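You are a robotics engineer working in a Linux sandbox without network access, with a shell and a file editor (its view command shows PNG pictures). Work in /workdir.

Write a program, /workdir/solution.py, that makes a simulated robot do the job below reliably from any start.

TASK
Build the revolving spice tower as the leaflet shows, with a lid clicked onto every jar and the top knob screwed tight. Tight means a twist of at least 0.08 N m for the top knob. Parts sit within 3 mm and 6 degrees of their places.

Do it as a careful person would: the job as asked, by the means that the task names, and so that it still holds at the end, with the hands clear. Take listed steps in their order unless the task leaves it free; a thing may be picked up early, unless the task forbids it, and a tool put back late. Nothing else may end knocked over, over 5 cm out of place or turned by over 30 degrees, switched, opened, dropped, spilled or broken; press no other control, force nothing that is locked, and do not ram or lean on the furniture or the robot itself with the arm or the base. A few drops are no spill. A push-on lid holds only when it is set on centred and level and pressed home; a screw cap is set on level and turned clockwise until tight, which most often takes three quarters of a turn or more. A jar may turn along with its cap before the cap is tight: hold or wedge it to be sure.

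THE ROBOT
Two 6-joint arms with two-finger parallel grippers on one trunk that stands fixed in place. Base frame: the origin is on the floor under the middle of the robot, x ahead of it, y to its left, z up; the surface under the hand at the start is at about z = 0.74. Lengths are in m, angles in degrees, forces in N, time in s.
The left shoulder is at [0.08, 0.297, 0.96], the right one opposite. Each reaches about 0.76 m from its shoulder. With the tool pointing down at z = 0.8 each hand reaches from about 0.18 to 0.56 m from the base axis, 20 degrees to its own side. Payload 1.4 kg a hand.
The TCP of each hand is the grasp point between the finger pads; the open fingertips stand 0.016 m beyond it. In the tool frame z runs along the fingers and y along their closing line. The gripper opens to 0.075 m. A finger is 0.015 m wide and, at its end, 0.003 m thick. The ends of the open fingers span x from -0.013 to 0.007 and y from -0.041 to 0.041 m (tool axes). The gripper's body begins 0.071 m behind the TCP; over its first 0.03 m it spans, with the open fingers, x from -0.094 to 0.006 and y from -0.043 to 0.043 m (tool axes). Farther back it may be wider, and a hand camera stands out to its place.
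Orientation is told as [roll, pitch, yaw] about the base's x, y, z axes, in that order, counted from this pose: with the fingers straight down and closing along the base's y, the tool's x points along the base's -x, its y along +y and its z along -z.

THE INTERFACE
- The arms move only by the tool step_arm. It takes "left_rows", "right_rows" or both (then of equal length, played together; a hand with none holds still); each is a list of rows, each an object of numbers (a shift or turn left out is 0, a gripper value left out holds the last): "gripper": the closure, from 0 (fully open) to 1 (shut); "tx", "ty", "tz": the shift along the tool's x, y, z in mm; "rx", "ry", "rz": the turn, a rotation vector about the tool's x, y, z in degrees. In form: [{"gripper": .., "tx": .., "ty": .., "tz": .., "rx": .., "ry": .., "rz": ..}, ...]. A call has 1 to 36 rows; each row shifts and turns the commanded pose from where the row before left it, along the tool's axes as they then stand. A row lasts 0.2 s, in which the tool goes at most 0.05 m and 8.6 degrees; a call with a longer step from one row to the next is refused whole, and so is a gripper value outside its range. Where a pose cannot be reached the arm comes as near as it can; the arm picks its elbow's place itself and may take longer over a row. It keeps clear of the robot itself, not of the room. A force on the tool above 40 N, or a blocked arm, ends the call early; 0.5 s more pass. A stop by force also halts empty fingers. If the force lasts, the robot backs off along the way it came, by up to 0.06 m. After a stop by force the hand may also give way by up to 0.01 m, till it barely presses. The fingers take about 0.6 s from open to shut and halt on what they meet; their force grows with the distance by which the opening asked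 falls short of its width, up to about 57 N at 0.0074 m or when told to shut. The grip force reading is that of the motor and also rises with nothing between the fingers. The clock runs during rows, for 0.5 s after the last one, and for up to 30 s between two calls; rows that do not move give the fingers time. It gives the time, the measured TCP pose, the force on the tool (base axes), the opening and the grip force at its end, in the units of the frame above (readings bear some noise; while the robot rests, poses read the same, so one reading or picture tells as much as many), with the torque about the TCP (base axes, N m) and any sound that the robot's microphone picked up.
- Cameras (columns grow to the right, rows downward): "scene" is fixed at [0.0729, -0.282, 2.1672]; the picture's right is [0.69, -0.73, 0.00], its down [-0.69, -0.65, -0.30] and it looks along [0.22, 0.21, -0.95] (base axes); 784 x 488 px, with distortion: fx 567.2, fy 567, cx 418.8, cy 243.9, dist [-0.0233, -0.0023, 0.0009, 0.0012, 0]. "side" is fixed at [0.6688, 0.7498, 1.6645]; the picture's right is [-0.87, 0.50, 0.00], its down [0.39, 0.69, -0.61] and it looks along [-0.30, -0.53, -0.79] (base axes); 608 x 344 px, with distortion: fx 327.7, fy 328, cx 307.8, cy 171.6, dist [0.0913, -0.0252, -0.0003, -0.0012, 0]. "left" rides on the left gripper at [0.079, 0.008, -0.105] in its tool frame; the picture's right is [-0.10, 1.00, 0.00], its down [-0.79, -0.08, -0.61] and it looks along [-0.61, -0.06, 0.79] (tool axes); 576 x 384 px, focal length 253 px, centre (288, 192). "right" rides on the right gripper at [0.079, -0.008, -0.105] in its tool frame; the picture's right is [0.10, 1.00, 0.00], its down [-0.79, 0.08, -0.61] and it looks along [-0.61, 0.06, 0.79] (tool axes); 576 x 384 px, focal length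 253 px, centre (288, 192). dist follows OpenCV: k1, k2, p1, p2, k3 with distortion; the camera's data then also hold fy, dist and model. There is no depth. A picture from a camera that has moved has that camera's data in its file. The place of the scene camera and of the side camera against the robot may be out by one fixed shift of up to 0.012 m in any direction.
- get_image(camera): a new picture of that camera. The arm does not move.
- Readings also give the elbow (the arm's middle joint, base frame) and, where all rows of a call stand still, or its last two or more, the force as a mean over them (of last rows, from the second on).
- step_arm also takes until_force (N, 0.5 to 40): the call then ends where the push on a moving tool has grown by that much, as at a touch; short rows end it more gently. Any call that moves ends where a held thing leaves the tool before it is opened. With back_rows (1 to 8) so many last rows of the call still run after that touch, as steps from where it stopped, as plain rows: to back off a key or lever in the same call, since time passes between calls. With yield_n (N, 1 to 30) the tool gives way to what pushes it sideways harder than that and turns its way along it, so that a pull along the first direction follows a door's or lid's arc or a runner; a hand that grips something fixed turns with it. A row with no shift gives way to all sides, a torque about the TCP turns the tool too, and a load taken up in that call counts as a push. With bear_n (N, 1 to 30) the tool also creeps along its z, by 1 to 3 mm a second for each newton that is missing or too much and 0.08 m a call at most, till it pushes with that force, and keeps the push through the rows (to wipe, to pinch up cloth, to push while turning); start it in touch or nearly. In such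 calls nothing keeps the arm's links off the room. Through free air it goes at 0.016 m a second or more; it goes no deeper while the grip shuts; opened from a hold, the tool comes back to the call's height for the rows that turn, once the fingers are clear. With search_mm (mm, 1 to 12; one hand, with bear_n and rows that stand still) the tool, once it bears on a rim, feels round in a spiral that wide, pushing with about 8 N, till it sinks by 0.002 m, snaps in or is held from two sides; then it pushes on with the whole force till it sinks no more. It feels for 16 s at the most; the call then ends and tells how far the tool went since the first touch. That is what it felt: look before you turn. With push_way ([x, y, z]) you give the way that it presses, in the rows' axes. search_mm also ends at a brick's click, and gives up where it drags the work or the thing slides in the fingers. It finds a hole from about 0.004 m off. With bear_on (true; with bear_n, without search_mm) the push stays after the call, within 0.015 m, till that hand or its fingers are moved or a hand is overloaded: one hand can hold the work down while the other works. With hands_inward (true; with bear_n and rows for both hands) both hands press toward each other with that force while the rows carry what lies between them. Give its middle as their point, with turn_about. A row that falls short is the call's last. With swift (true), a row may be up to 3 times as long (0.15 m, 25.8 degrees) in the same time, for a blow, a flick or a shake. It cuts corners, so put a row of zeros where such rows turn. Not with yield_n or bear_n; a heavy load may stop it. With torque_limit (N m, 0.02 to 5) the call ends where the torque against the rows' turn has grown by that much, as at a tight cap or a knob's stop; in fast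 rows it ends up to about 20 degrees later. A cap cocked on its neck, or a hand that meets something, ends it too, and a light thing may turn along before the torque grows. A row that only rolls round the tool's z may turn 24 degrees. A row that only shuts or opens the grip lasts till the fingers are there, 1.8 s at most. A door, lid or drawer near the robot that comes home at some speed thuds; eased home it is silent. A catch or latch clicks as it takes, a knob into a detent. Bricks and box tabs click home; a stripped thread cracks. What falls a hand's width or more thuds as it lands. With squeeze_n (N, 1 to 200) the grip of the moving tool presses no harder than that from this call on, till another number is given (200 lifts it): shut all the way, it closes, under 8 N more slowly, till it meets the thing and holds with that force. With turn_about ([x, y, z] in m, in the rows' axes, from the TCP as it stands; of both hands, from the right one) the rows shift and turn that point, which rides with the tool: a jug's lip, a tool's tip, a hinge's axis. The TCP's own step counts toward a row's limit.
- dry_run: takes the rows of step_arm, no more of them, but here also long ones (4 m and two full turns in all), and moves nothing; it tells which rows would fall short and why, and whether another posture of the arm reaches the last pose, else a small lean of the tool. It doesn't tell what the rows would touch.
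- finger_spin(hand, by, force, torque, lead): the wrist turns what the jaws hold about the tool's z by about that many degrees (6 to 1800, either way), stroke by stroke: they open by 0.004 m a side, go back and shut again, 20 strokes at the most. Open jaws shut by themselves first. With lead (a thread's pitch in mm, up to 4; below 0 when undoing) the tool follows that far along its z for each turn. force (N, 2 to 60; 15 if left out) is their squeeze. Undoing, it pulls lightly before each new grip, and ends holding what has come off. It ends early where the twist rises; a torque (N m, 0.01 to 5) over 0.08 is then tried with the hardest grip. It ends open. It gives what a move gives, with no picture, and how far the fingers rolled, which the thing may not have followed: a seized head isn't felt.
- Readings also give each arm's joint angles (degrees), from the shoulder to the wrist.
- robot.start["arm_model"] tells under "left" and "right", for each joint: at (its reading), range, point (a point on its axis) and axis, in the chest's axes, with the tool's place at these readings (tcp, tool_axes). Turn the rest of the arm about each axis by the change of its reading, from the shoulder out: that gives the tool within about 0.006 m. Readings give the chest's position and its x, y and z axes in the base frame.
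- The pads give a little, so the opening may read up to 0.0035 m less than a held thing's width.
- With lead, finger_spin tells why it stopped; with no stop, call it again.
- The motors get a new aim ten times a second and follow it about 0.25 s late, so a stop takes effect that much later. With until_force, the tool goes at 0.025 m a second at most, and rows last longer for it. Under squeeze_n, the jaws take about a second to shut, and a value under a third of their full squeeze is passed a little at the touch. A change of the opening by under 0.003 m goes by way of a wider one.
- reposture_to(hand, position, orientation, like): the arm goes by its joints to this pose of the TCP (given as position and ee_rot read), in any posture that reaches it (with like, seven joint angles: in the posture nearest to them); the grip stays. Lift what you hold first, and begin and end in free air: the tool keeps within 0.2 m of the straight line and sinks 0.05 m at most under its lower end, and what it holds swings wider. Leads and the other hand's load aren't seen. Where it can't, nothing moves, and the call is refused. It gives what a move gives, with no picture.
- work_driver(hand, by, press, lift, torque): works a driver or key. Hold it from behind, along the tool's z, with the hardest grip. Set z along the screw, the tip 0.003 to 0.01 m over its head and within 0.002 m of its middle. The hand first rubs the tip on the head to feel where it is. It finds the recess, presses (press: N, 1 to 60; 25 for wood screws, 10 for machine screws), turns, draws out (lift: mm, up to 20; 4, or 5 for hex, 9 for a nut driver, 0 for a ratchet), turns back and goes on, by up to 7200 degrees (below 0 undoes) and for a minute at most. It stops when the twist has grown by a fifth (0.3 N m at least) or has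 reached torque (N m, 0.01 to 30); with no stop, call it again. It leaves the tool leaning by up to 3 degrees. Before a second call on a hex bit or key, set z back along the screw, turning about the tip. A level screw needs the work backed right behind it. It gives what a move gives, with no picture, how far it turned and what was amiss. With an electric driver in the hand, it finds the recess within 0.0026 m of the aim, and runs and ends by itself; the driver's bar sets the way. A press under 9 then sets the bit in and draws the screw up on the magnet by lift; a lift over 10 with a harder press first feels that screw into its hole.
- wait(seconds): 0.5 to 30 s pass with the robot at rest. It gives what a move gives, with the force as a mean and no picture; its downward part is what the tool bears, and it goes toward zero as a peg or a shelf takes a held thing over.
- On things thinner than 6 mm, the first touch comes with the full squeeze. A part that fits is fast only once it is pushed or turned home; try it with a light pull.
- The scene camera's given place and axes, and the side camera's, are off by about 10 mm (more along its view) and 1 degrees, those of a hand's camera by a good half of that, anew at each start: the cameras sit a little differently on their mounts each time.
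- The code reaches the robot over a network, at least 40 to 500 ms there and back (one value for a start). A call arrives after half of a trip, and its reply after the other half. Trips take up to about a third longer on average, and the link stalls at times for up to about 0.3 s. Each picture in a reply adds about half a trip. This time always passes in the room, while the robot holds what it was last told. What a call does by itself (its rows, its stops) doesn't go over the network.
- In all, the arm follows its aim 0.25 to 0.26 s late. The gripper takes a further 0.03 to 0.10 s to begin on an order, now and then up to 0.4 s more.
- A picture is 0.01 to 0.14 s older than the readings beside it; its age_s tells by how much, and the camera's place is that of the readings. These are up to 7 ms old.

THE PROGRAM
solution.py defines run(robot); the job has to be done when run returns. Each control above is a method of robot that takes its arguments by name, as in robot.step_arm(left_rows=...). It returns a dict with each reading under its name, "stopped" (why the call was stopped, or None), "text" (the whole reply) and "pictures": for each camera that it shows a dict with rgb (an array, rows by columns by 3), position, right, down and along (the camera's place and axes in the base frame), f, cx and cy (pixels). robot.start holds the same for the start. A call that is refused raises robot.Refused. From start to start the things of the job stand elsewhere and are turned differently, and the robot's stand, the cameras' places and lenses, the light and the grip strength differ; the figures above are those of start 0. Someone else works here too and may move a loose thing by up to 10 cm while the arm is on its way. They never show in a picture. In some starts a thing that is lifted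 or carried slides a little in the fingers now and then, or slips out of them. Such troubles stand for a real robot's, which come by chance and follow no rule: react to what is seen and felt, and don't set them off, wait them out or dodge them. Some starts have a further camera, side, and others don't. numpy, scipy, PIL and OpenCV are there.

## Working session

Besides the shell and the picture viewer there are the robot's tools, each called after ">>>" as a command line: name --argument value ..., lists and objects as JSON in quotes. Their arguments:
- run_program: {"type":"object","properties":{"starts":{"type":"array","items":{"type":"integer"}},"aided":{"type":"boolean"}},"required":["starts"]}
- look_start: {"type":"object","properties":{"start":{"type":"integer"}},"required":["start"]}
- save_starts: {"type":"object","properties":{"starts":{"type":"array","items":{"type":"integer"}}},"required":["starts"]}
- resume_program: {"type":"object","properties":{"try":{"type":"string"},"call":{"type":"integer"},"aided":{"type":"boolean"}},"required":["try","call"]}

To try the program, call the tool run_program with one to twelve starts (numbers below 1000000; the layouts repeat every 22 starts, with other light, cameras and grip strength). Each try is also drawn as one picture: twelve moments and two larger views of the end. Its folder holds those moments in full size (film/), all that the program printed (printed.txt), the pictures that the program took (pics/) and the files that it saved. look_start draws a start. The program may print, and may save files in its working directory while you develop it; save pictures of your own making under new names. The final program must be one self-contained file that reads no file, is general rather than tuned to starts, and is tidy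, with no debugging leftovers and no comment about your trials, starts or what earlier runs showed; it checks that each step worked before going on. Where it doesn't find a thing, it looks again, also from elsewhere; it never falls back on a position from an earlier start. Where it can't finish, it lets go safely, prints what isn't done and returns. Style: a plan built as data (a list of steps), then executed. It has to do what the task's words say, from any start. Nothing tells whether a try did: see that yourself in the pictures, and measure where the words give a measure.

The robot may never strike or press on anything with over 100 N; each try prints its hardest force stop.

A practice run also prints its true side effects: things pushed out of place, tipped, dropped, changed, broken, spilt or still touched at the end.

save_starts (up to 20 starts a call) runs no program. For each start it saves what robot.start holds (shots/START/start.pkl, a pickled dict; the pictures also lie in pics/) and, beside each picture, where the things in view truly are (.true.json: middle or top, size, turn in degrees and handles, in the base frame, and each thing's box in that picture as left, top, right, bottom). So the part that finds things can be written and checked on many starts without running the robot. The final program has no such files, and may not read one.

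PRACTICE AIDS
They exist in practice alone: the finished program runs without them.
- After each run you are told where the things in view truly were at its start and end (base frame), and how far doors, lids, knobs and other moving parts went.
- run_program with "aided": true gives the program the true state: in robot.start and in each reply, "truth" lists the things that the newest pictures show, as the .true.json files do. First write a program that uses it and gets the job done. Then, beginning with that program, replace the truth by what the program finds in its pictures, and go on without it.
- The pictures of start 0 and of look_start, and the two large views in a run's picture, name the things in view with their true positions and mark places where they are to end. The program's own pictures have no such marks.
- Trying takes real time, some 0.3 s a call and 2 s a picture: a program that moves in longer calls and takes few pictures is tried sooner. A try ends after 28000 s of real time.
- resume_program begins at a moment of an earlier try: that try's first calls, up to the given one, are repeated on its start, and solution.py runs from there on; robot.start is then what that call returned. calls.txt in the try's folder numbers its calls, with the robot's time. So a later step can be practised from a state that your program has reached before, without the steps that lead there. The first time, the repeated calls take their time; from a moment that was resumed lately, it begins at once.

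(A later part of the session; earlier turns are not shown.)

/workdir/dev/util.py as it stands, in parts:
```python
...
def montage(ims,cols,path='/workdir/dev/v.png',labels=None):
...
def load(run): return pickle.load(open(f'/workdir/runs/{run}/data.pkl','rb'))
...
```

View /workdir/start0/pics/000_scene.png

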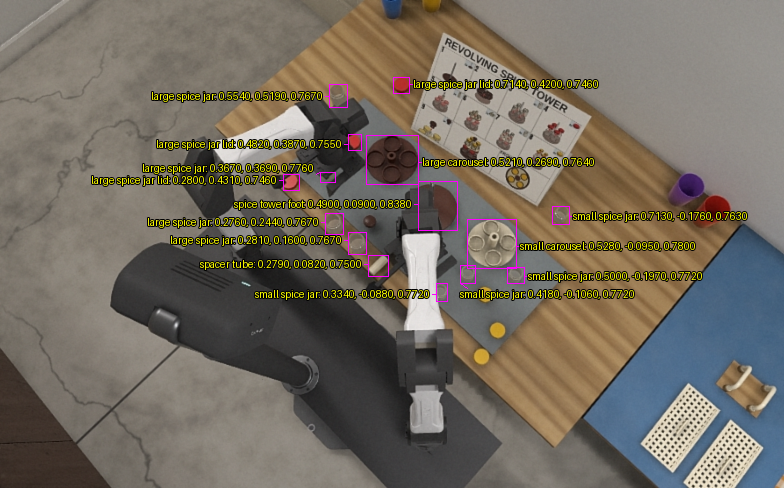

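```bash
cd /workdir && cat dev/ba0.py dev/ba1.py dev/gripfit.py dev/exp1.py; cat shots/0/pics/000_scene.true.json | head -c 2500
```

```text
from lib import *
from scipy.optimize import least_squares
def blobs(v):
    R,G,B=[v.image[...,i]+4 for i in range(3)];out=[]
    for sh,m in ((LARGE_LID,(R>2.0*G)&(R>100)),(SMALL_LID,(G>2.3*B)&(G>.62*R)&(R>100))):
        m=cv2.morphologyEx(m.astype(np.uint8),cv2.MORPH_OPEN,np.ones((3,3)))
        n,l,st,ce=cv2.connectedComponentsWithStats(m)
        out+=[(sh,ce[i]) for i in range(1,n) if st[i,4]>60]
    return out
def gripmask(v,X,h):
    m=np.zeros(v.free.shape,np.uint8);T=v.T;v.T=X
    for s in(-1,1):
        P=np.array([(6,37,17),(6,41,17),(-8,37,14),(-8,41,14),(6,63,-52),(6,63,-70),(6,37,-70),(-90,37,-70),(-90,63,-70)])*[1e-3,s*1e-3,1e-3]
        cv2.fillConvexPoly(m,cv2.convexHull(v.project(P).astype(np.int32)),1)
    P=np.array([(7,63,-62),(7,-63,-62),(7,63,-130),(7,-63,-130)])*1e-3
    cv2.fillConvexPoly(m,cv2.convexHull(v.project(P).astype(np.int32)),1)
    v.T=T;v.free[cv2.dilate(m,np.ones((7,7)))>0]=0
def nudge(T,x): return pose(rot(x[3:])@T[:3,:3],T[:3,3]+x[:3])
def measure(v,k,things,reach):
    sh,T=things[k]
    if sh=='line':
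        s=np.linspace(-T[3,0],T[3,0],40);p=np.c_[s,0*s,0*s];t=np.tile([1.,0,0],(40,1));sil=np.ones(40,bool);tag=np.zeros(40,int);tint=np.float32([-.7,0,.7])
        if apply(inverse(T),v.eye)[1]>0: return None
    else:
        if not v.shows(v.project(T[:3,3]+np.array([[1,0,0],[-1,0,0],[0,1,0],[0,-1,0]])*sh.radius)).any(): return None
        p,t,sil,tag=outline(sh,T,v);tint=sh.tint
        if sh is FOOT: sil=sil&(tag<10)
    P=apply(T,p);uv,n=v.normals(P,t@T[:3,:3].T);ok=v.shows(uv)
    for j,(s2,T2) in enumerate(things):
        if j!=k and s2!='line' and (sh=='line' or np.linalg.norm(T2[:3,3]-T[:3,3])<.2): ok&=~hidden(s2,T2,P,v.eye,.002)
    if ok.sum()<8: return None
    off,c=find_edges(v,uv,n,sil,tint,reach);ok&=c>5
    if ok.sum()<8: return None
    return p[ok],(uv+off[:,None]*n)[ok],n[ok],tag[ok]
def lin(v,T,m):
    P=apply(T,m[0]);r=((v.project(P)-m[1])*m[2]).sum(1);g=v.slopes(P,m[2])
    return r,-np.c_[g,np.cross(P-v.eye,g)],np.c_[g,np.cross(P-T[:3,3],g)]
def setup(run):
    d=load(run);s=int(run.split('start')[1]);mounts=pickle.load(open('mounts.pkl','rb'))
    things=[];pri=[]
    for t in d['start']['truth']:
        if t['tilt']==0:
            things.append([NAMES[t['name']],pose(rot_z(np.radians(t['yaw']+45)),[*t['centre'][:2],t['foot_top_z'][0]])]);pri.append([.0003,.0003,.00005,1e-4,1e-4,.03 if 'carou' in t['name'] else 1e-4])
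    views=[]
    for x in d['shots']:
        if x['tag']=='grip' or x['cam']=='side':continue
        v=View(x['cam'],x['pic']);v.shot=x
        if v.camera in SIDE:
            v.X=mounts[(s,v.camera)];v.tool=read_pose(x['read'],v.camera);v.T=v.tool@v.X;gripmask(v,v.X,v.camera)
        v.blobs=blobs(v);views.append(v)
    def align(v):
        L=[(sh,T[:3,3]+UP*.008) for sh,T in things if sh in(LARGE_LID,SMALL_LID)];P=np.array([l[1] for l in L]);B=np.array([b[1] for b in v.blobs])
        if len(B)<3:return False
        same=np.array([[l[0] is b[0] for b in v.blobs] for l in L]);T0=v.T;best=None
        for i,j in zip(*np.nonzero(same)):
            w=np.cross(v.rays(B[j]),unit(P[i]-v.eye))
            if np.linalg.norm(w)>.2:continue
            x=np.r_[0,0,0,w]
            for th in(25,10,5):
                v.T=nudge(T0,x);D=np.linalg.norm(v.project(P)[:,None]-B,axis=2)+1e3*~same;ok=D.min(1)<th;k=D.argmin(1)
                def f(x): v.T=nudge(T0,x);return np.r_[(v.project(P[ok])-B[k[ok]]).ravel()/1.5,x[:3]/.01,x[3:]/.06]
                x=least_squares(f,x,loss='soft_l1').x
            c=-ok.sum()*6+(f(x)**2).sum();v.T=T0
            if best is None or c<best[0]:best=(c,x,ok.sum())
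        if best is None or best[2]<3:return False
        v.T=nudge(T0,best[1]);return True
    sc=[v for v in views if v.camera=='scene'][0];align(sc)
    foot=things[0][1][:3,3]
    for sh,uv in sc.blobs:
        p=sc.on_plane(uv,.755)
        if sh is SMALL_LID and p[0]<foot[0]+.26 and not(p[0]>foot[0]+.16 and abs(p[1]-foot[1])<.2):
            things.append([sh,pose(None,p-UP*.01)]);pri.append([.01,.01,.01,.1,.1,1e-4])
    R,G,B=[sc.image[...,i] for i in range(3)];c=sample(sc.image,sc.project(foot-[.09,0,0]))
    m=cv2.morphologyEx((R/B<c[0]/c[2]*1.15).astype(np.uint8),cv2.MORPH_OPEN,np.ones((5,5)));n,l=cv2.connectedComponents(m);u=sc.project(foot-[.09,0,0]).astype(int)
    P=sc.on_plane(np.argwhere(l==l[u[1],u[0]])[:,::-1],MAT_Z);rect=cv2.minAreaRect((P[:,:2]*1000).astype(np.float32));print(rect);bx=cv2.boxPoints(rect)/1000
    for a,b in zip(bx,np.roll(bx,1,0)):
        T=pose(rot_z(math.atan2(*(b-a)[::-1])),[*(a+b)/2,MAT_Z]);T[3,0]=np.linalg.norm(b-a)/2-.01
        things.append(['line',T]);pri.append([.003,.003,1e-5,1e-5,1e-5,.02])
    views=[v for v in views if v is sc or align(v)]
    return views,things,np.array(pri),[t[1].copy() for t in things]
def bundle(views,things,pri,T0,reach,use):
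    nv=len(views);obs=[(i,k,m) for i,v in enumerate(views) for k in range(len(things)) if use(things[k][0]) and (m:=measure(v,k,things,reach))]
    for it in range(3):
        N=6*(nv+len(things));H=np.zeros((N,N));b=np.zeros(N);rs=[]
        for i,k,m in obs:
            r,Jc,Jo=lin(views[i],things[k][1],m);J=np.c_[Jc,Jo];w=1/(1+(r/(reach/4))**2)/.7**2;ii=np.r_[6*i:6*i+6,6*(nv+k):6*(nv+k)+6]
            H[np.ix_(ii,ii)]+=J.T@(J*w[:,None]);b[ii]+=J.T@(w*r);rs+=list(r)
        for k,(sh,T) in enumerate(things):
            ii=np.arange(6)+6*(nv+k);H[ii,ii]+=1/pri[k]**2;b[ii]+=np.r_[T[:3,3]-T0[k][:3,3],rotvec(T[:3,:3]@T0[k][:3,:3].T)]/pri[k]**2
        ii=np.arange(6*nv);H[ii,ii]+=np.tile([1e5]*3+[1e4]*3,nv)
        x=-np.linalg.solve(H,b).reshape(-1,6)
        for v,dx in zip(views,x):v.T=nudge(v.T,dx)
        for t,dx in zip(things,x[nv:]):L=t[1][3,0];t[1]=nudge(t[1],dx);t[1][3,0]=L
    Cv=np.linalg.inv(H)
    for i,v in enumerate(views):v.cov=Cv[6*i:6*i+6,6*i:6*i+6]
    print(len(views),reach,len(rs),np.median(np.abs(rs)));return obs
if __name__=='__main__':
    views,things,pri,T0=setup('004_start9')
    for r in(6,4,3):bundle(views,things,pri,T0,r,lambda s:s in('line',LARGE_LID,SMALL_LID))
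    ims=[]
    for sh in(FOOT,LARGE_CAROUSEL,SMALL_CAROUSEL,LARGE_JAR,SMALL_JAR,LARGE_LID,SMALL_LID,SPACER):
        c=sorted([(np.linalg.norm(v.eye-T[:3,3]),i,k) for i,v in enumerate(views) for k,(s,T) in enumerate(things) if s is sh and v.shows(v.project(apply(T,outline(s,T,v)[0]))).mean()>.9 and unit(v.eye-T[:3,3])[2]<.9])
        for dd,i,k in c[:2]:
            v=views[i];T=things[k][1];uv=v.project(apply(T,outline(sh,T,v)[0]));r=np.ptp(uv,axis=0).max()/2+6
            ims.append(overlay(v,[things[k]],*(uv.max(0)+uv.min(0))/2,r,200/r))
    montage(ims,4)
from ba0 import *
out=[];acc={}
for s in (9,1,6,3):
    views,things,pri,T0=setup(f'004_start{s}')
    for r in(14,12,10,8,6,4,3):obs=bundle(views,things,pri,T0,r,lambda s:s=='line' or not s.clear)
    for i,v in enumerate(views):
        r=np.concatenate([lin(v,things[k][1],m)[0] for j,k,m in obs if j==i]);v.q=np.median(abs(r))
        if v.camera in SIDE: out.append(dict(s=s,h=v.camera,T=v.T,X=v.X,read=v.shot['read'],cmd=v.shot['cmd'],cov=v.cov,q=v.q))
        else: print('scene',(v.T[:3,3]-v.given[:3,3])*1e3,np.degrees(rotvec(v.T[:3,:3]@v.given[:3,:3].T)),v.q)
        if v.q<.5 and v.camera in SIDE:
            for k,(sh,T) in enumerate(things):
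                if sh=='line' or np.linalg.norm(v.eye-T[:3,3]-UP*sh.height/2)>.32: continue
                m=measure(v,k,things,2)
                if not m: continue
                r,Jc,Jo=lin(v,T,m);g=Jo[:,:3]@T[:3,:3]
                for p,gi,ri,tag in zip(m[0],g,r,m[3]):
                    tb=sh.tubes[tag//10];pk=abs(tb[:2]).sum()>0
                    acc.setdefault((sh.name,20+tag%10 if pk else tag),[]).append([gi[:2]@unit(p[:2]-tb[:2]),gi[2]*(tag%10<4),gi[:2]@unit(tb[:2]),-ri])
    print(np.array([v.q for v in views]).round(2),[ (T[:2,3].round(4),round(math.degrees(rotvec(T[:3,:3])[2]),2)) for sh,T in things if sh=='line'])
    pickle.dump(([(v.camera,v.shot['pic'],v.T) for v in views if v.q<.5],[(sh.name,T) for sh,T in things if sh!='line']),open(f'ba_{s}.pkl','wb'))
pickle.dump(out,open('poses.pkl','wb'))
for k,a in sorted(acc.items()):
    a=np.array(a);x=least_squares(lambda x:np.r_[a[:,:3]@x*1e-3-a[:,3],x*.01],np.zeros(3),loss='cauchy',f_scale=.3)
    print(k[0],k[1],len(a),x.x.round(2),np.median(abs(x.fun)).round(2))
from util import *
from kin import *
from scipy.optimize import least_squares
from scipy.ndimage import map_coordinates
F=253.4;C=np.array([287.5,191.5])
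def mount_of(p,rd,h):
    return inverse(read_pose(rd,h))@pose(np.array([p['right'],p['down'],p['along']]).T,p['position'])
M=np.diag([1,-1,1,1.]);MC=np.diag([-1,1,1,1.])
cams=[]
def add(h,X,ims,name):
    u,_,vt=np.linalg.svd(X[:3,:3]);X[:3,:3]=u@vt
    if h=='right': X=M@X@MC; ims=[(i[:,::-1],g) for i,g in ims]
    cams.append(dict(X=X,ims=[(cv2.GaussianBlur(i.astype(np.float32).mean(2),(0,0),0.6),g) for i,g in ims],name=name,d=np.zeros(6)))
done=set()
for r in ['004_start1']+sorted(x.split('/')[-2] for x in glob.glob('/workdir/runs/00[45]_*/data.pkl')):
    s=int(r.split('start')[1])
    if s in done: continue
    d=load(r);done.add(s)
    for h in SIDE:
        S=[x for x in d['shots'] if x['cam']==h]
        m=np.mean([x['pic']['rgb'] for x in S if x['read'][h+'_finger_gap']>0.0745],0)
        ims=[(m,0.075)]+[(x['pic']['rgb'],x['read'][h+'_finger_gap']) for x in S if x['tag']=='grip' and x['read'][h+'_finger_gap']>.01]
        add(h,mount_of(d['start']['pictures'][h],d['start'],h),ims,(s,h))
for s in range(22):
    if s in done: continue
    st=pickle.load(open(f'../shots/{s}/start.pkl','rb'))
    for h in SIDE: add(h,mount_of(st['pictures'][h],st,h),[(st['pictures'][h]['rgb'],0.075)],(s,h))
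def proj(X,P):
    p=apply(inverse(X),P);return p[...,:2]/p[...,2:]*F+C
def cam(c,d=None):
    d=c['d'] if d is None else d
    return pose(rot(d[3:])@c['X'][:3,:3],c['X'][:3,3]+d[:3])
c=cams[0]
c['d'][:3]=least_squares(lambda t:(proj(cam(c,np.r_[t,0,0,0]),np.array([[-.001,-.039,.016],[-.001,.039,.016]]))-[[228.5,168.5],[365.5,158]]).ravel(),np.zeros(3)).x
print(c['d'])
X0=cam(c)
# finger, p0,p1, plane axis, value, min gap
segs=[(-1,(227.5,168.7),(229.5,168.7),2,.016,.01),(-1,(225,171),(209,195),0,.003,0),(-1,(200,207),(133,273),0,.005,.07),(-1,(127.5,280),(121,290),0,.005,.04),(-1,(123,299),(170,351),2,-.071,.07),(-1,(234.5,192),(233,280),1,-.0375,.04),(-1,(231.5,172),(233.7,183),1,-.0375,.04),
(1,(364.5,158),(366.5,158),2,.016,.01),(1,(369,161),(387,182),0,.003,0),(1,(397,191),(464,241.5),0,.005,.07),(1,(476,255),(506,293),0,.005,0),(1,(507,309),(465,356),2,-.076,.07),(1,(363.3,182),(376,272),1,.0375,.04),(1,(362.5,162),(362,172),1,.0375,.04),(1,(324,290.5),(366,288.4),0,.005,.07),(1,(308.3,301),(309.3,313),0,.005,.07),(0,(240,326),(290,324),2,-.073,.07)]
def back(uv,ax,val):
    d=X0[:3,:3]@np.r_[(np.array(uv)-C)/F,1];return X0[:3,3]+d*(val-X0[ax,3])/d[ax]
E0=np.array([[back(s[1],s[3],s[4]),back(s[2],s[3],s[4])] for s in segs]);E=E0.copy()
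idx=[];fr=[]
for k,s in enumerate(segs):
    n=int(np.clip(np.linalg.norm(np.subtract(s[1],s[2]))/5,2,10));idx+=[k]*n;fr+=list(np.linspace(0,1,n))
idx=np.array(idx);fr=np.array(fr)[:,None];fin=np.array([s[0] for s in segs])[idx];mg=np.array([s[5] for s in segs])[idx]
def pts(E,g): return E[idx,0]*(1-fr)+E[idx,1]*fr+np.outer(fin,[0,1,0])*(g-.075)/2
def normals(X,E,g):
    P=pts(E,g);t=unit(proj(X,P+1e-4*unit(E[idx,1]-E[idx,0]))-proj(X,P));return np.c_[t[:,1],-t[:,0]]
def samp(im,uv): return map_coordinates(im,[uv[...,1],uv[...,0]],order=1,mode='nearest')
n=normals(X0,E,.075);u=proj(X0,pts(E,.075));im=c['ims'][0][0]
sg=samp(im,u+2*n)-samp(im,u-2*n);ssg=np.array([np.sign(sg[idx==k].sum()) for k in range(len(segs))]);sg=ssg[idx][:,None]
def coarse(c):
    im=np.log(c['ims'][0][0]+15);n=normals(c['X'],E,.075)*sg;P=pts(E,.075);t=np.zeros(3)
    for step,N,w in((.002,9,5),(.0007,4,2.5)):
        G=t+np.stack(np.meshgrid(*[np.arange(-N,N+1)*step]*3),-1).reshape(-1,3)
        u=proj(c['X'],P[None]-G[:,None]);sc=np.clip(samp(im,u+w*n)-samp(im,u-w*n),-.3,.4).mean(1);t=G[sc.argmax()]
    c['d']=np.r_[t,0,0,0]
def measure(c,R):
    out=[];X=cam(c)
    for im,g in c['ims']:
        u=proj(X,pts(E,g));n=normals(X,E,g)*sg;o=np.arange(-R,R+.01,.25)
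        U=u[:,None]+o[None,:,None]*n[:,None];gr=samp(im,U+.7*n[:,None])-samp(im,U-.7*n[:,None])
        k=gr.argmax(1);w=np.clip(gr-.5*gr.max(1)[:,None],0,None)*(abs(o[None]-o[k][:,None])<2);off=(w*o).sum(1)/(w.sum(1)+1e-9)
        ok=(gr.max(1)>10)&(mg<=g)&(abs(off)<R-.7)&(u[:,1]<380)&(u[:,0]>3)&(u[:,0]<572)
        out.append((g,ok,u+off[:,None]*n,n))
    return out
def res(c,d,E):
    X=cam(c,d);r=[((proj(X,pts(E,g))-u)*normals(X,E,g)).sum(1)[ok] for g,ok,u,n in c['obs']]
    if c is cams[0]:
        r.append(((proj(X,E)-REF)*unit(REF[:,1]-REF[:,0])[:,None]).sum(2).ravel()*.3)
        for a,b in ((1,8),(5,12),(6,13)):
            A=E[a]*[1,-1,1];r.append(np.cross(E[b]-A[0],unit(A[1]-A[0])).ravel()*300)
        r.append((E[0].mean(0)*[1,-1,1]-E[7].mean(0))*500)
    return np.concatenate(r)
REF=np.array([s[1:3] for s in segs],float)
def solve(cs,R,its=4):
    global E
    for c in cs:c['obs']=measure(c,R)
    ne=E.size;N=ne+6*len(cs)
    for it in range(its):
        H=np.zeros((N,N));b=np.zeros(N);w=np.full(E.shape,1/.01**2);w[[0,7],:,2]=1/.0003**2
        H[range(ne),range(ne)]+=w.ravel();b[:ne]+=(w*(E-E0)).ravel();allr=[]
        for i,c in enumerate(cs):
            r=res(c,c['d'],E);J=np.array([(res(c,c['d'],E+1e-6*e.reshape(E.shape))-r)/1e-6 for e in np.eye(ne)]+[(res(c,c['d']+1e-6*e,E)-r)/1e-6 for e in np.eye(6)]).T
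            W=1/(1+(r/(R/4))**2)/.3**2;W[sum(o[1].sum() for o in c['obs']):]=30;ii=np.r_[np.arange(ne),ne+6*i+np.arange(6)]
            H[np.ix_(ii,ii)]+=J.T@(J*W[:,None]);b[ii]+=J.T@(W*r);p=1/np.r_[[.005]*3,[.01]*3]**2;H[ii[ne:],ii[ne:]]+=p;b[ii[ne:]]+=p*c['d'];c['rms']=np.median(abs(r));allr+=list(r)
        x=-np.linalg.solve(H,b);E=E+x[:ne].reshape(E.shape)
        for i,c in enumerate(cs):c['d']=c['d']+x[ne+6*i:ne+6*i+6]
    print(len(cs),R,np.median(np.abs(allr)),len(allr))
solve(cams[:1],10);solve(cams[:1],6);solve(cams[:1],4)
for c in cams[1:8]:coarse(c)
solve(cams[:8],8);solve(cams[:8],5)
for c in cams[8:]:coarse(c)
solve(cams,7,2);solve(cams,5,2);solve(cams,4,2);solve(cams,3,2);solve(cams,3,2)
D=np.array([np.r_[c['d'][:3]*1e3,np.degrees(c['d'][3:]),c['rms']] for c in cams]);print(D[:8]);print(D.mean(0),D.std(0),abs(D).max(0))
for s,e,k in zip(segs,E,ssg): 
    e=e if k>0 else e[::-1]
    print('   ',(s[0],int(s[5]*1000),*[tuple(float(round(v*1e3,1)) for v in p) for p in e]),',',sep='')
pickle.dump({c['name']:(cam(c) if c['name'][1]=='left' else M@cam(c)@MC) for c in cams},open('mounts.pkl','wb'))

ims=[]
for c in cams[:2]+sorted(cams,key=lambda c:-c['rms'])[:1]:
  for im,g in c['ims']:
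    o=np.dstack([im]*3).astype(np.uint8)
    for u in proj(cam(c),pts(E,g))[mg<=g]: cv2.circle(o,(int(u[0]*16),int(u[1]*16)),16,(255,0,0),-1,cv2.LINE_AA,4)
    ims.append(o[130:])
montage(ims[:9],3)
def run(robot):
    t0=time.time()
    g=Rig(robot); rad=np.radians
    truth=robot.start['truth']; foot=np.array([t for t in truth if 'foot' in t['name']][0]['centre'])
    park={h:tool_pose([0.12,0.56*s,1.0],s*rad(75),rad(10)) for h,s in SIDE.items()}
    for h in SIDE: g.shot(h,'start')
    for gr in (0.4,0.7,1.0,0.0):
        g.step(left_rows=[{'gripper':gr}]*2,right_rows=[{'gripper':gr}]*2)
        if gr:
            for h in SIDE: g.shot(h,'grip')
    g.go(**park); g.shot('scene','parked')
    if 'side' in robot.start['pictures']: g.shot('side','parked')
    rng=np.random.default_rng(1)
    for h,s in SIDE.items():
        k=0
        while k<18:
            r=rng.uniform(0.15,0.55); az=rad(rng.uniform(-65,35))*s
            p=shoulder(h)+[r*np.cos(az),r*np.sin(az),rng.uniform(0.02,0.1)]
            T=tool_pose(p,az+rad(rng.uniform(-50,50)),rad(rng.uniform(-25,35)))
            if p[0]>foot[0]+0.02 or p[0]<0.2 or solve_joints(h,T,rad(4)) is None: continue
            g.go(**{h:T}); g.shot(h,'cal'); k+=1
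        seen=set()
        for t in truth:
            c=np.array(t['centre']); key=(t['name'],t['tilt']>5,t['foot_top_z'][0]>.745)
            if key in seen or (c[1]-foot[1])*s<-0.02: continue
            az=bearing(h,c)
            p=np.array([c[0],c[1],t['foot_top_z'][1]+0.04])
            if 'foot' not in t['name'] and np.linalg.norm((c-foot)[:2])<0.15: continue
            for lean in range(0,46,5):
                T=tool_pose(p,az,rad(lean)); H=tool_pose([p[0]-.03,p[1],1.0],az,rad(lean+15))
                if solve_joints(h,T,rad(3)) is not None and solve_joints(h,H,rad(3)) is not None: break
            else: continue
            seen.add(key)
            g.go(**{h:H}); g.go(**{h:T}); g.shot(h,t['name']); g.go(**{h:H})
        g.go(**{h:park[h]})
    g.save(); print('real',t0,time.time()-t0)
{"time_s": 0.0, "things": [{"name": "spice tower foot", "centre": [0.49, 0.09, 0.838], "size": [0.14, 0.14, 0.178], "yaw": -90.0, "tilt": 0, "foot_top_z": [0.749, 0.927], "box": [418, 181, 457, 230]}, {"name": "large carousel", "centre": [0.521, 0.269, 0.764], "size": [0.146, 0.146, 0.03], "yaw": -2.0, "tilt": 0, "foot_top_z": [0.749, 0.779], "box": [366, 135, 418, 184]}, {"name": "large spice jar", "centre": [0.281, 0.16, 0.767], "size": [0.044, 0.044, 0.055], "yaw": -78.0, "tilt": 0, "foot_top_z": [0.74, 0.795], "box": [348, 232, 366, 254]}, {"name": "large spice jar", "centre": [0.367, 0.369, 0.776], "size": [0.044, 0.044, 0.055], "yaw": -16.0, "tilt": 0, "foot_top_z": [0.749, 0.804], "box": [320, 172, 335, 182]}, {"name": "large spice jar", "centre": [0.276, 0.244, 0.767], "size": [0.044, 0.044, 0.055], "yaw": -97.0, "tilt": 0, "foot_top_z": [0.74, 0.795], "box": [325, 213, 343, 234]}, {"name": "large spice jar", "centre": [0.554, 0.519, 0.767], "size": [0.044, 0.044, 0.055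], "yaw": 14.0, "tilt": 0, "foot_top_z": [0.74, 0.795], "box": [329, 84, 347, 107]}, {"name": "small carousel", "centre": [0.528, -0.095, 0.78], "size": [0.13, 0.13, 0.062], "yaw": -90.0, "tilt": 0, "foot_top_z": [0.749, 0.811], "box": [467, 219, 516, 268]}, {"name": "small spice jar", "centre": [0.5, -0.197, 0.772], "size": [0.036, 0.036, 0.046], "yaw": 18.0, "tilt": 0, "foot_top_z": [0.749, 0.795], "box": [507, 267, 524, 283]}, {"name": "small spice jar", "centre": [0.418, -0.106, 0.772], "size": [0.036, 0.036, 0.046], "yaw": 117.0, "tilt": 0, "foot_top_z": [0.749, 0.795], "box": [460, 265, 475, 283]}, {"name": "small spice jar", "centre": [0.334, -0.088, 0.772], "size": [0.036, 0.036, 0.046], "yaw": 115.0, "tilt": 0, "foot_top_z": [0.749, 0.795], "box": [436, 283, 447, 301]}, {"name": "small spice jar", "centre": [0.713, -0.176, 0.763], "size": [0.036, 0.036, 0.046], "yaw": 163.0, "tilt": 0, "foot_top_z": [0.74, 0.786], "box": [552, 206, 569, 224]}, {"name": "spacer tube", "centre": [0.279, 0.082, 0.75], "size": [0.022, 0.022, 0.055], "yaw": 89.0, "tilt": 90, "foot_top_z": [0.736, 0.765], "box": [368, 255, 388, 276]}, {"name": "large spice jar lid", "centre": [0.366, 0.567, 0.746], "size": [0.046, 0.046, 0.013], "yaw": -6.0, "tilt": 0, "foot_top_z": [0.74, 0.753]}, {"name": "large spice jar lid", "centre": [0.714, 0.42, 0.746], "size": [0.046, 0.046, 0.013], "yaw": 68.0, "tilt": 0, "foot_top_z": [0.74, 0.753], "box": [393, 77, 409, 93]}, {"name": "large spice jar lid", "centre": [
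```

View /workdir/dev/leaf.png

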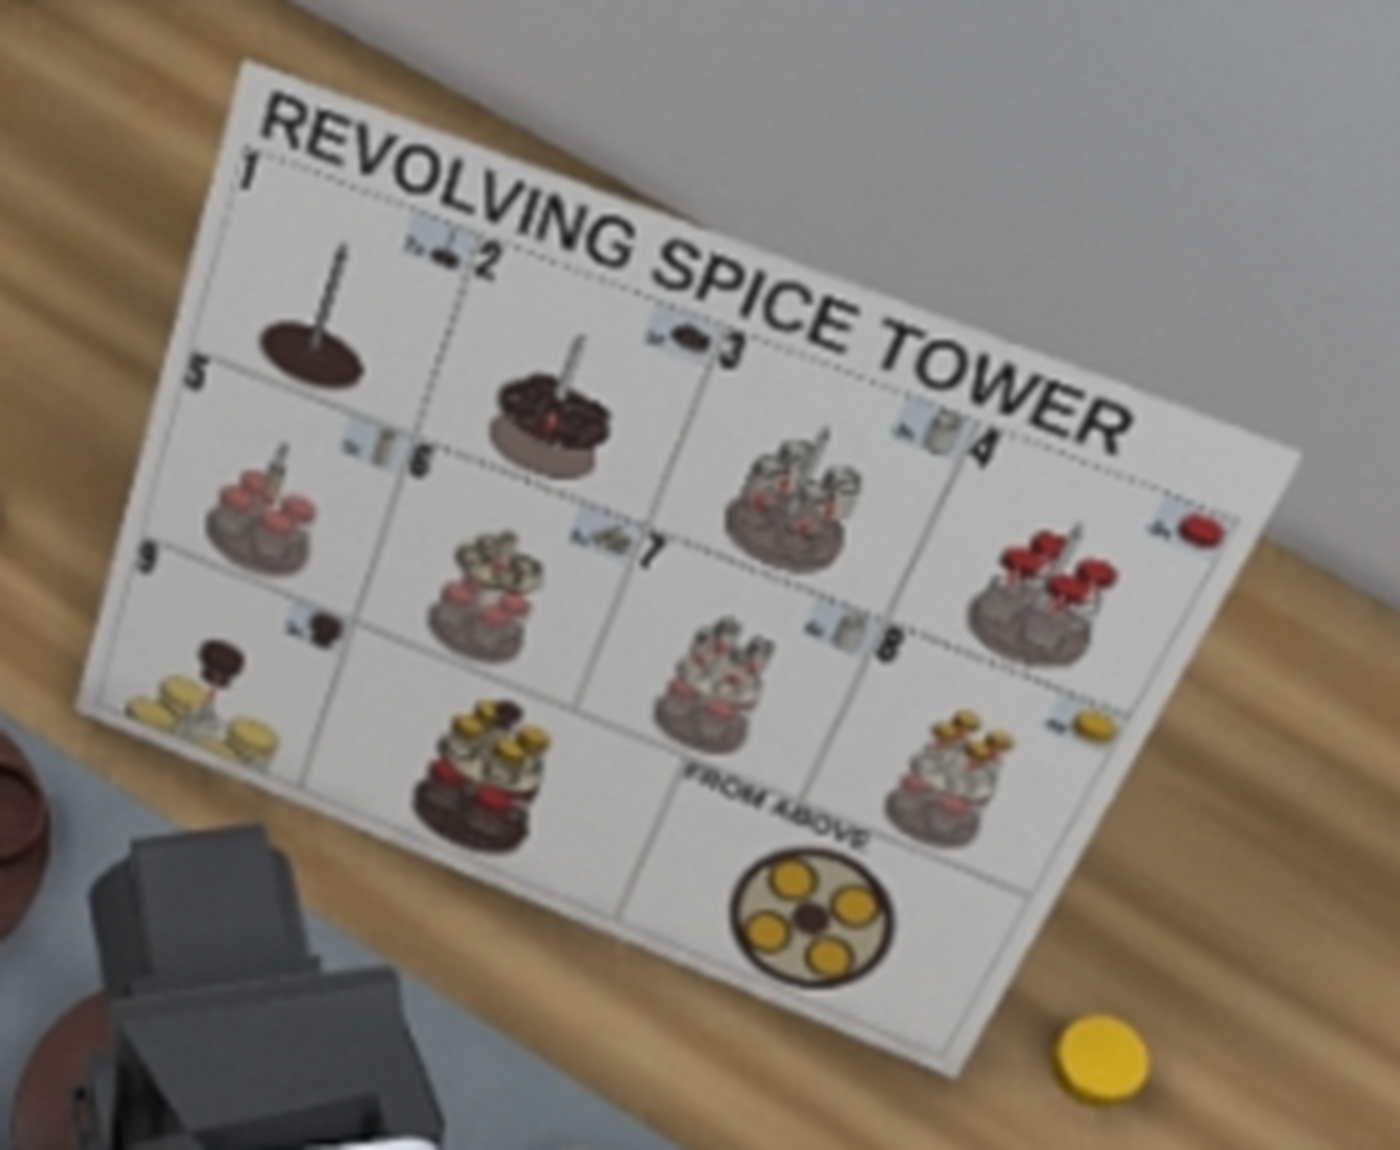

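```bash
cd /workdir/dev && python3 -c "
from util import *
d=load('005_start23')
S=[x for x in d['shots'] if x['tag']=='cal']
montage([x['pic']['rgb'] for x in S][:12],3,labels=[x['cam'] for x in S])
S=[x for x in d['shots'] if x['tag']=='parked']
montage([cv2.resize(S[0]['pic']['rgb'],None,fx=2,fy=2,interpolation=cv2.INTER_CUBIC)],1,path='v2.png')
print(d['start'].keys()); print(d['start']['text'][:1500])
"
```

```text
dict_keys(['stopped', 'text', 't', 'left_position', 'left_ee_rot', 'left_force', 'left_moment', 'left_finger_gap', 'left_finger_force', 'left_joint angles', 'left_elbow', 'right_position', 'right_ee_rot', 'right_force', 'right_moment', 'right_finger_gap', 'right_finger_force', 'right_joint angles', 'right_elbow', 'chest position', 'chest axes', 'truth', 'pictures', 'arm_model'])
t: 0.0
left_position: [0.3215, 0.2882, 0.9745]
left_ee_rot: [-0.1, -0.4, 0.0]
left_force: [-0.9, -0.6, 0.2]
left_moment: [-0.01, 0.01, 0.01]
left_finger_gap: 0.075
left_finger_force: 0.0
left_joint angles: [2.2, 7.0, 0.0, 98.3, 74.3, 89.9, 2.2]
left_elbow: [0.1119, 0.2979, 1.2221]
right_position: [0.2725, -0.0256, 0.9744]
right_ee_rot: [0.0, -0.4, 0.2]
right_force: [0.7, 0.5, 0.2]
right_moment: [0.0, 0.02, 0.03]
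right_finger_gap: 0.075
right_finger_force: 0.1
right_joint angles: [47.1, 22.9, 0.0, 78.2, 78.7, 90.3, 46.9]
right_elbow: [0.144, -0.2099, 1.2029]
chest position: [0.0002, 0.0001, 0.96]
chest axes: [[1.0, 0.0004, 0.0], [-0.0004, 1.0, 0.0], [0.0, 0.0, 1.0]]
```

View /workdir/dev/v.png

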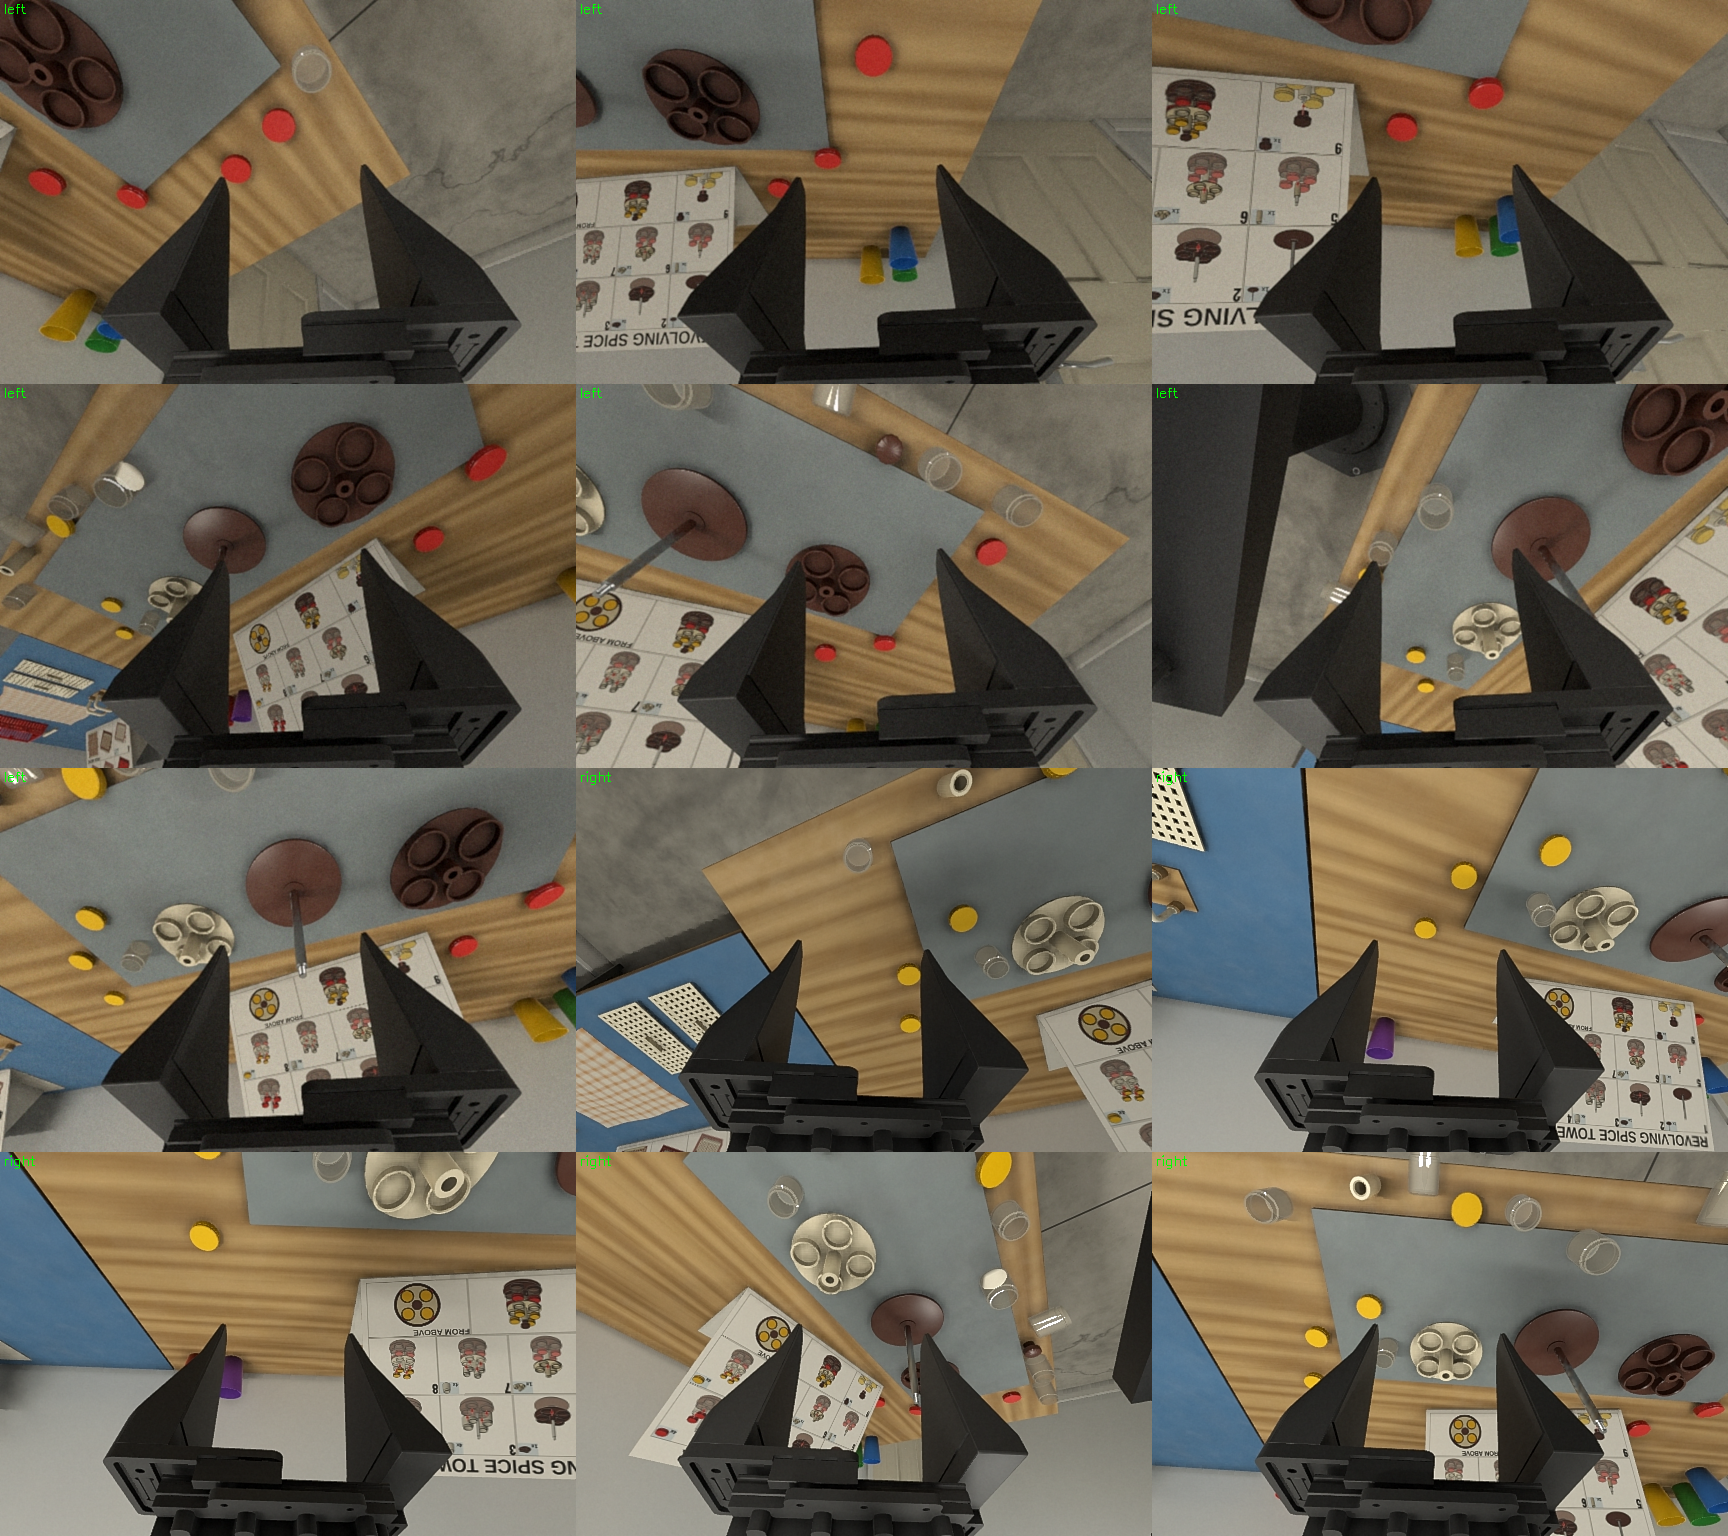

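View /workdir/dev/v2.png

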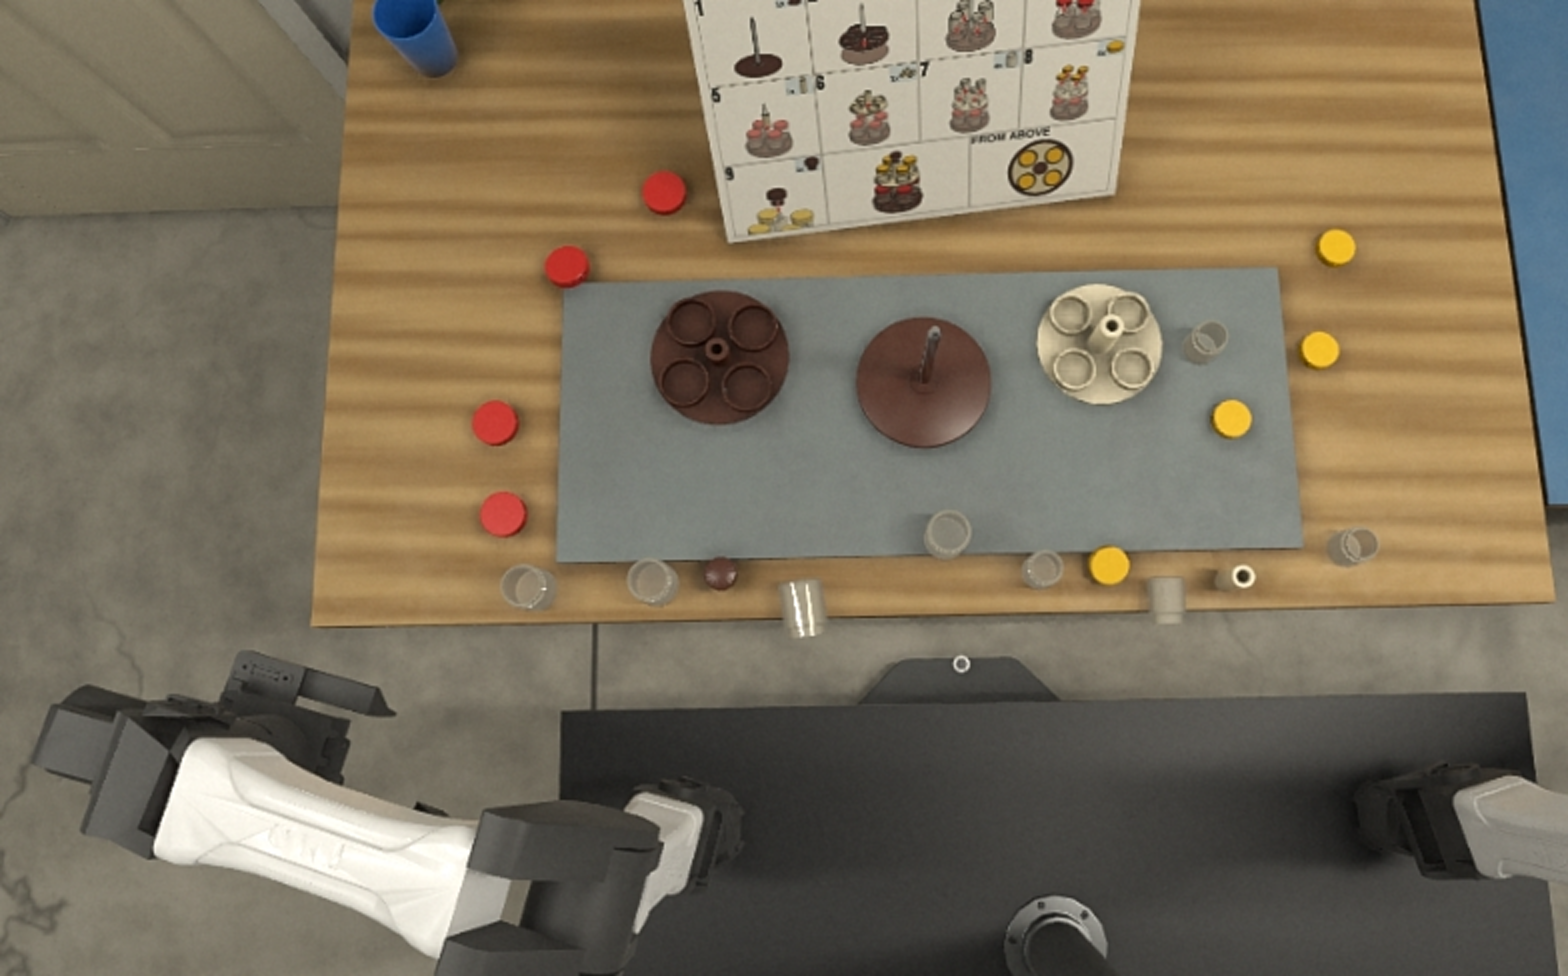

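```bash
cd /workdir/dev && time python3 ba1.py 2>&1 | tail -52
```

```text
36 10 22256 0.6564864445190571
36 8 22232 0.5688588178870343
36 6 22190 0.488076572646659
36 4 22103 0.4220849595795324
36 3 21879 0.38704809853823674
scene [ 0.101 12.811 21.113] [-0.935  0.475 -1.002] 0.35282090799889954
[0.37 0.31 0.35 0.47 0.47 0.42 0.43 0.39 0.37 0.42 0.3  0.31 0.45 0.34 0.36 0.27 0.73 0.51 0.33 0.37 0.31 0.41 0.31 0.34 0.15 0.4  0.36 0.39 0.23 0.37 0.32 0.43 0.31 0.37 0.34 0.29] [(array([0.506, 0.32 ]), -0.25), (array([ 0.361, -0.056]), 89.87), (array([ 0.519, -0.445]), -179.91), (array([ 0.66 , -0.051]), -89.82)]
((407.5229797363281, 36.503662109375), (762.5416870117188, 299.19415283203125), 89.88850402832031)
40 14 31958 0.9992497781653031
40 12 32024 0.7856461468182638
40 10 32041 0.6999956080959314
40 8 32019 0.6126874484628658
40 6 31974 0.5194604041085807
40 4 31781 0.44776103941302037
40 3 31490 0.4145099424916505
scene [-0.2   15.005 -7.53 ] [-0.461 -0.036  0.149] 0.35273933363863075
[0.49 0.41 0.35 0.48 0.46 0.41 0.43 0.36 0.42 0.34 0.43 0.36 0.38 0.36 0.43 0.46 0.31 0.46 0.38 0.23 0.33 0.62 0.54 0.76 0.4  0.38 0.46 0.39 0.4  0.38 0.31 0.41 0.44 0.41 0.37 0.33 0.36 0.35 0.45 0.42] [(array([0.26 , 0.037]), 89.94), (array([ 0.407, -0.342]), 179.9), (array([0.56 , 0.036]), -89.97), (array([0.408, 0.421]), -0.1)]
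foot 0 496 [ 0.18 -0.43  0.  ] 0.16
foot 1 25 [-0.02  5.25  0.  ] 0.17
foot 4 2 [-0.05  0.    0.  ] 0.0
foot 10 91 [-0.21 -0.13  0.  ] 0.89
foot 11 10 [-0.99  6.95  0.  ] 0.04
foot 14 419 [0.59 0.   0.  ] 0.44
foot 20 108 [0.11 0.1  0.  ] 0.44
foot 21 68 [-0.18 -1.21  0.  ] 0.83
foot 24 32 [-0.07  0.    0.  ] 0.94
large jar 0 70 [-0.37 -0.23  0.  ] 0.94
large jar 1 51 [-0.02  1.37  0.  ] 0.43
large jar 4 52 [-0.2  0.   0. ] 0.95
large jar 10 81 [0.11 0.27 0.  ] 0.47
large jar 11 76 [-0.1   0.53  0.  ] 0.74
large jar 12 107 [-0.13  0.13  0.  ] 0.59
large jar 13 37 [ 0.52 -0.28  0.  ] 0.51
large jar 14 9 [-0.12  0.    0.  ] 0.19
red lid 0 71 [ 0.12 -0.33  0.  ] 0.24
red lid 1 29 [0.02 1.49 0.  ] 0.17
red lid 4 4 [0.08 0.   0.  ] 0.01
small jar 0 42 [-0.95 -2.98  0.  ] 0.66
small jar 1 25 [-1.72 -3.57  0.  ] 0.37
small jar 4 21 [-0.62  0.    0.  ] 0.72
small jar 10 51 [-0.54 -0.66  0.  ] 0.65
small jar 11 34 [0.09 0.26 0.  ] 0.67
small jar 12 50 [-0.04  0.83  0.  ] 0.72
small jar 13 25 [ 1.01 -2.37  0.  ] 0.53
small jar 14 3 [-0.24  0.    0.  ] 0.01
spacer tube 0 28 [0.02 0.33 0.  ] 0.11
spacer tube 1 11 [0.47 1.32 0.  ] 0.07
spacer tube 2 15 [ 0.26 -1.14  0.  ] 0.06
spacer tube 4 22 [0.34 0.   0.  ] 0.17
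yellow lid 0 81 [ 0.1  -0.24  0.  ] 0.12
yellow lid 1 46 [-0.02  1.1   0.  ] 0.26
yellow lid 4 10 [0.07 0.   0.  ] 0.12
real	0m26.160s
user	0m28.753s
sys	0m0.490s
```

```bash
cd /workdir/dev && python3 -c "
from util import *
ims=[];lab=[]
for s in (1,3,6,9):
    d=load(f'004_start{s}')
    for x in d['shots']:
        if x['tag'] not in ('cal','grip','start','parked'):
            ims.append(x['pic']['rgb'][0:200,170:420]);lab.append(str(s)+x['cam'][0]+' '+x['tag'])
print(len(ims))
montage(ims[:42],7,labels=lab)
"
```

```text
52
```

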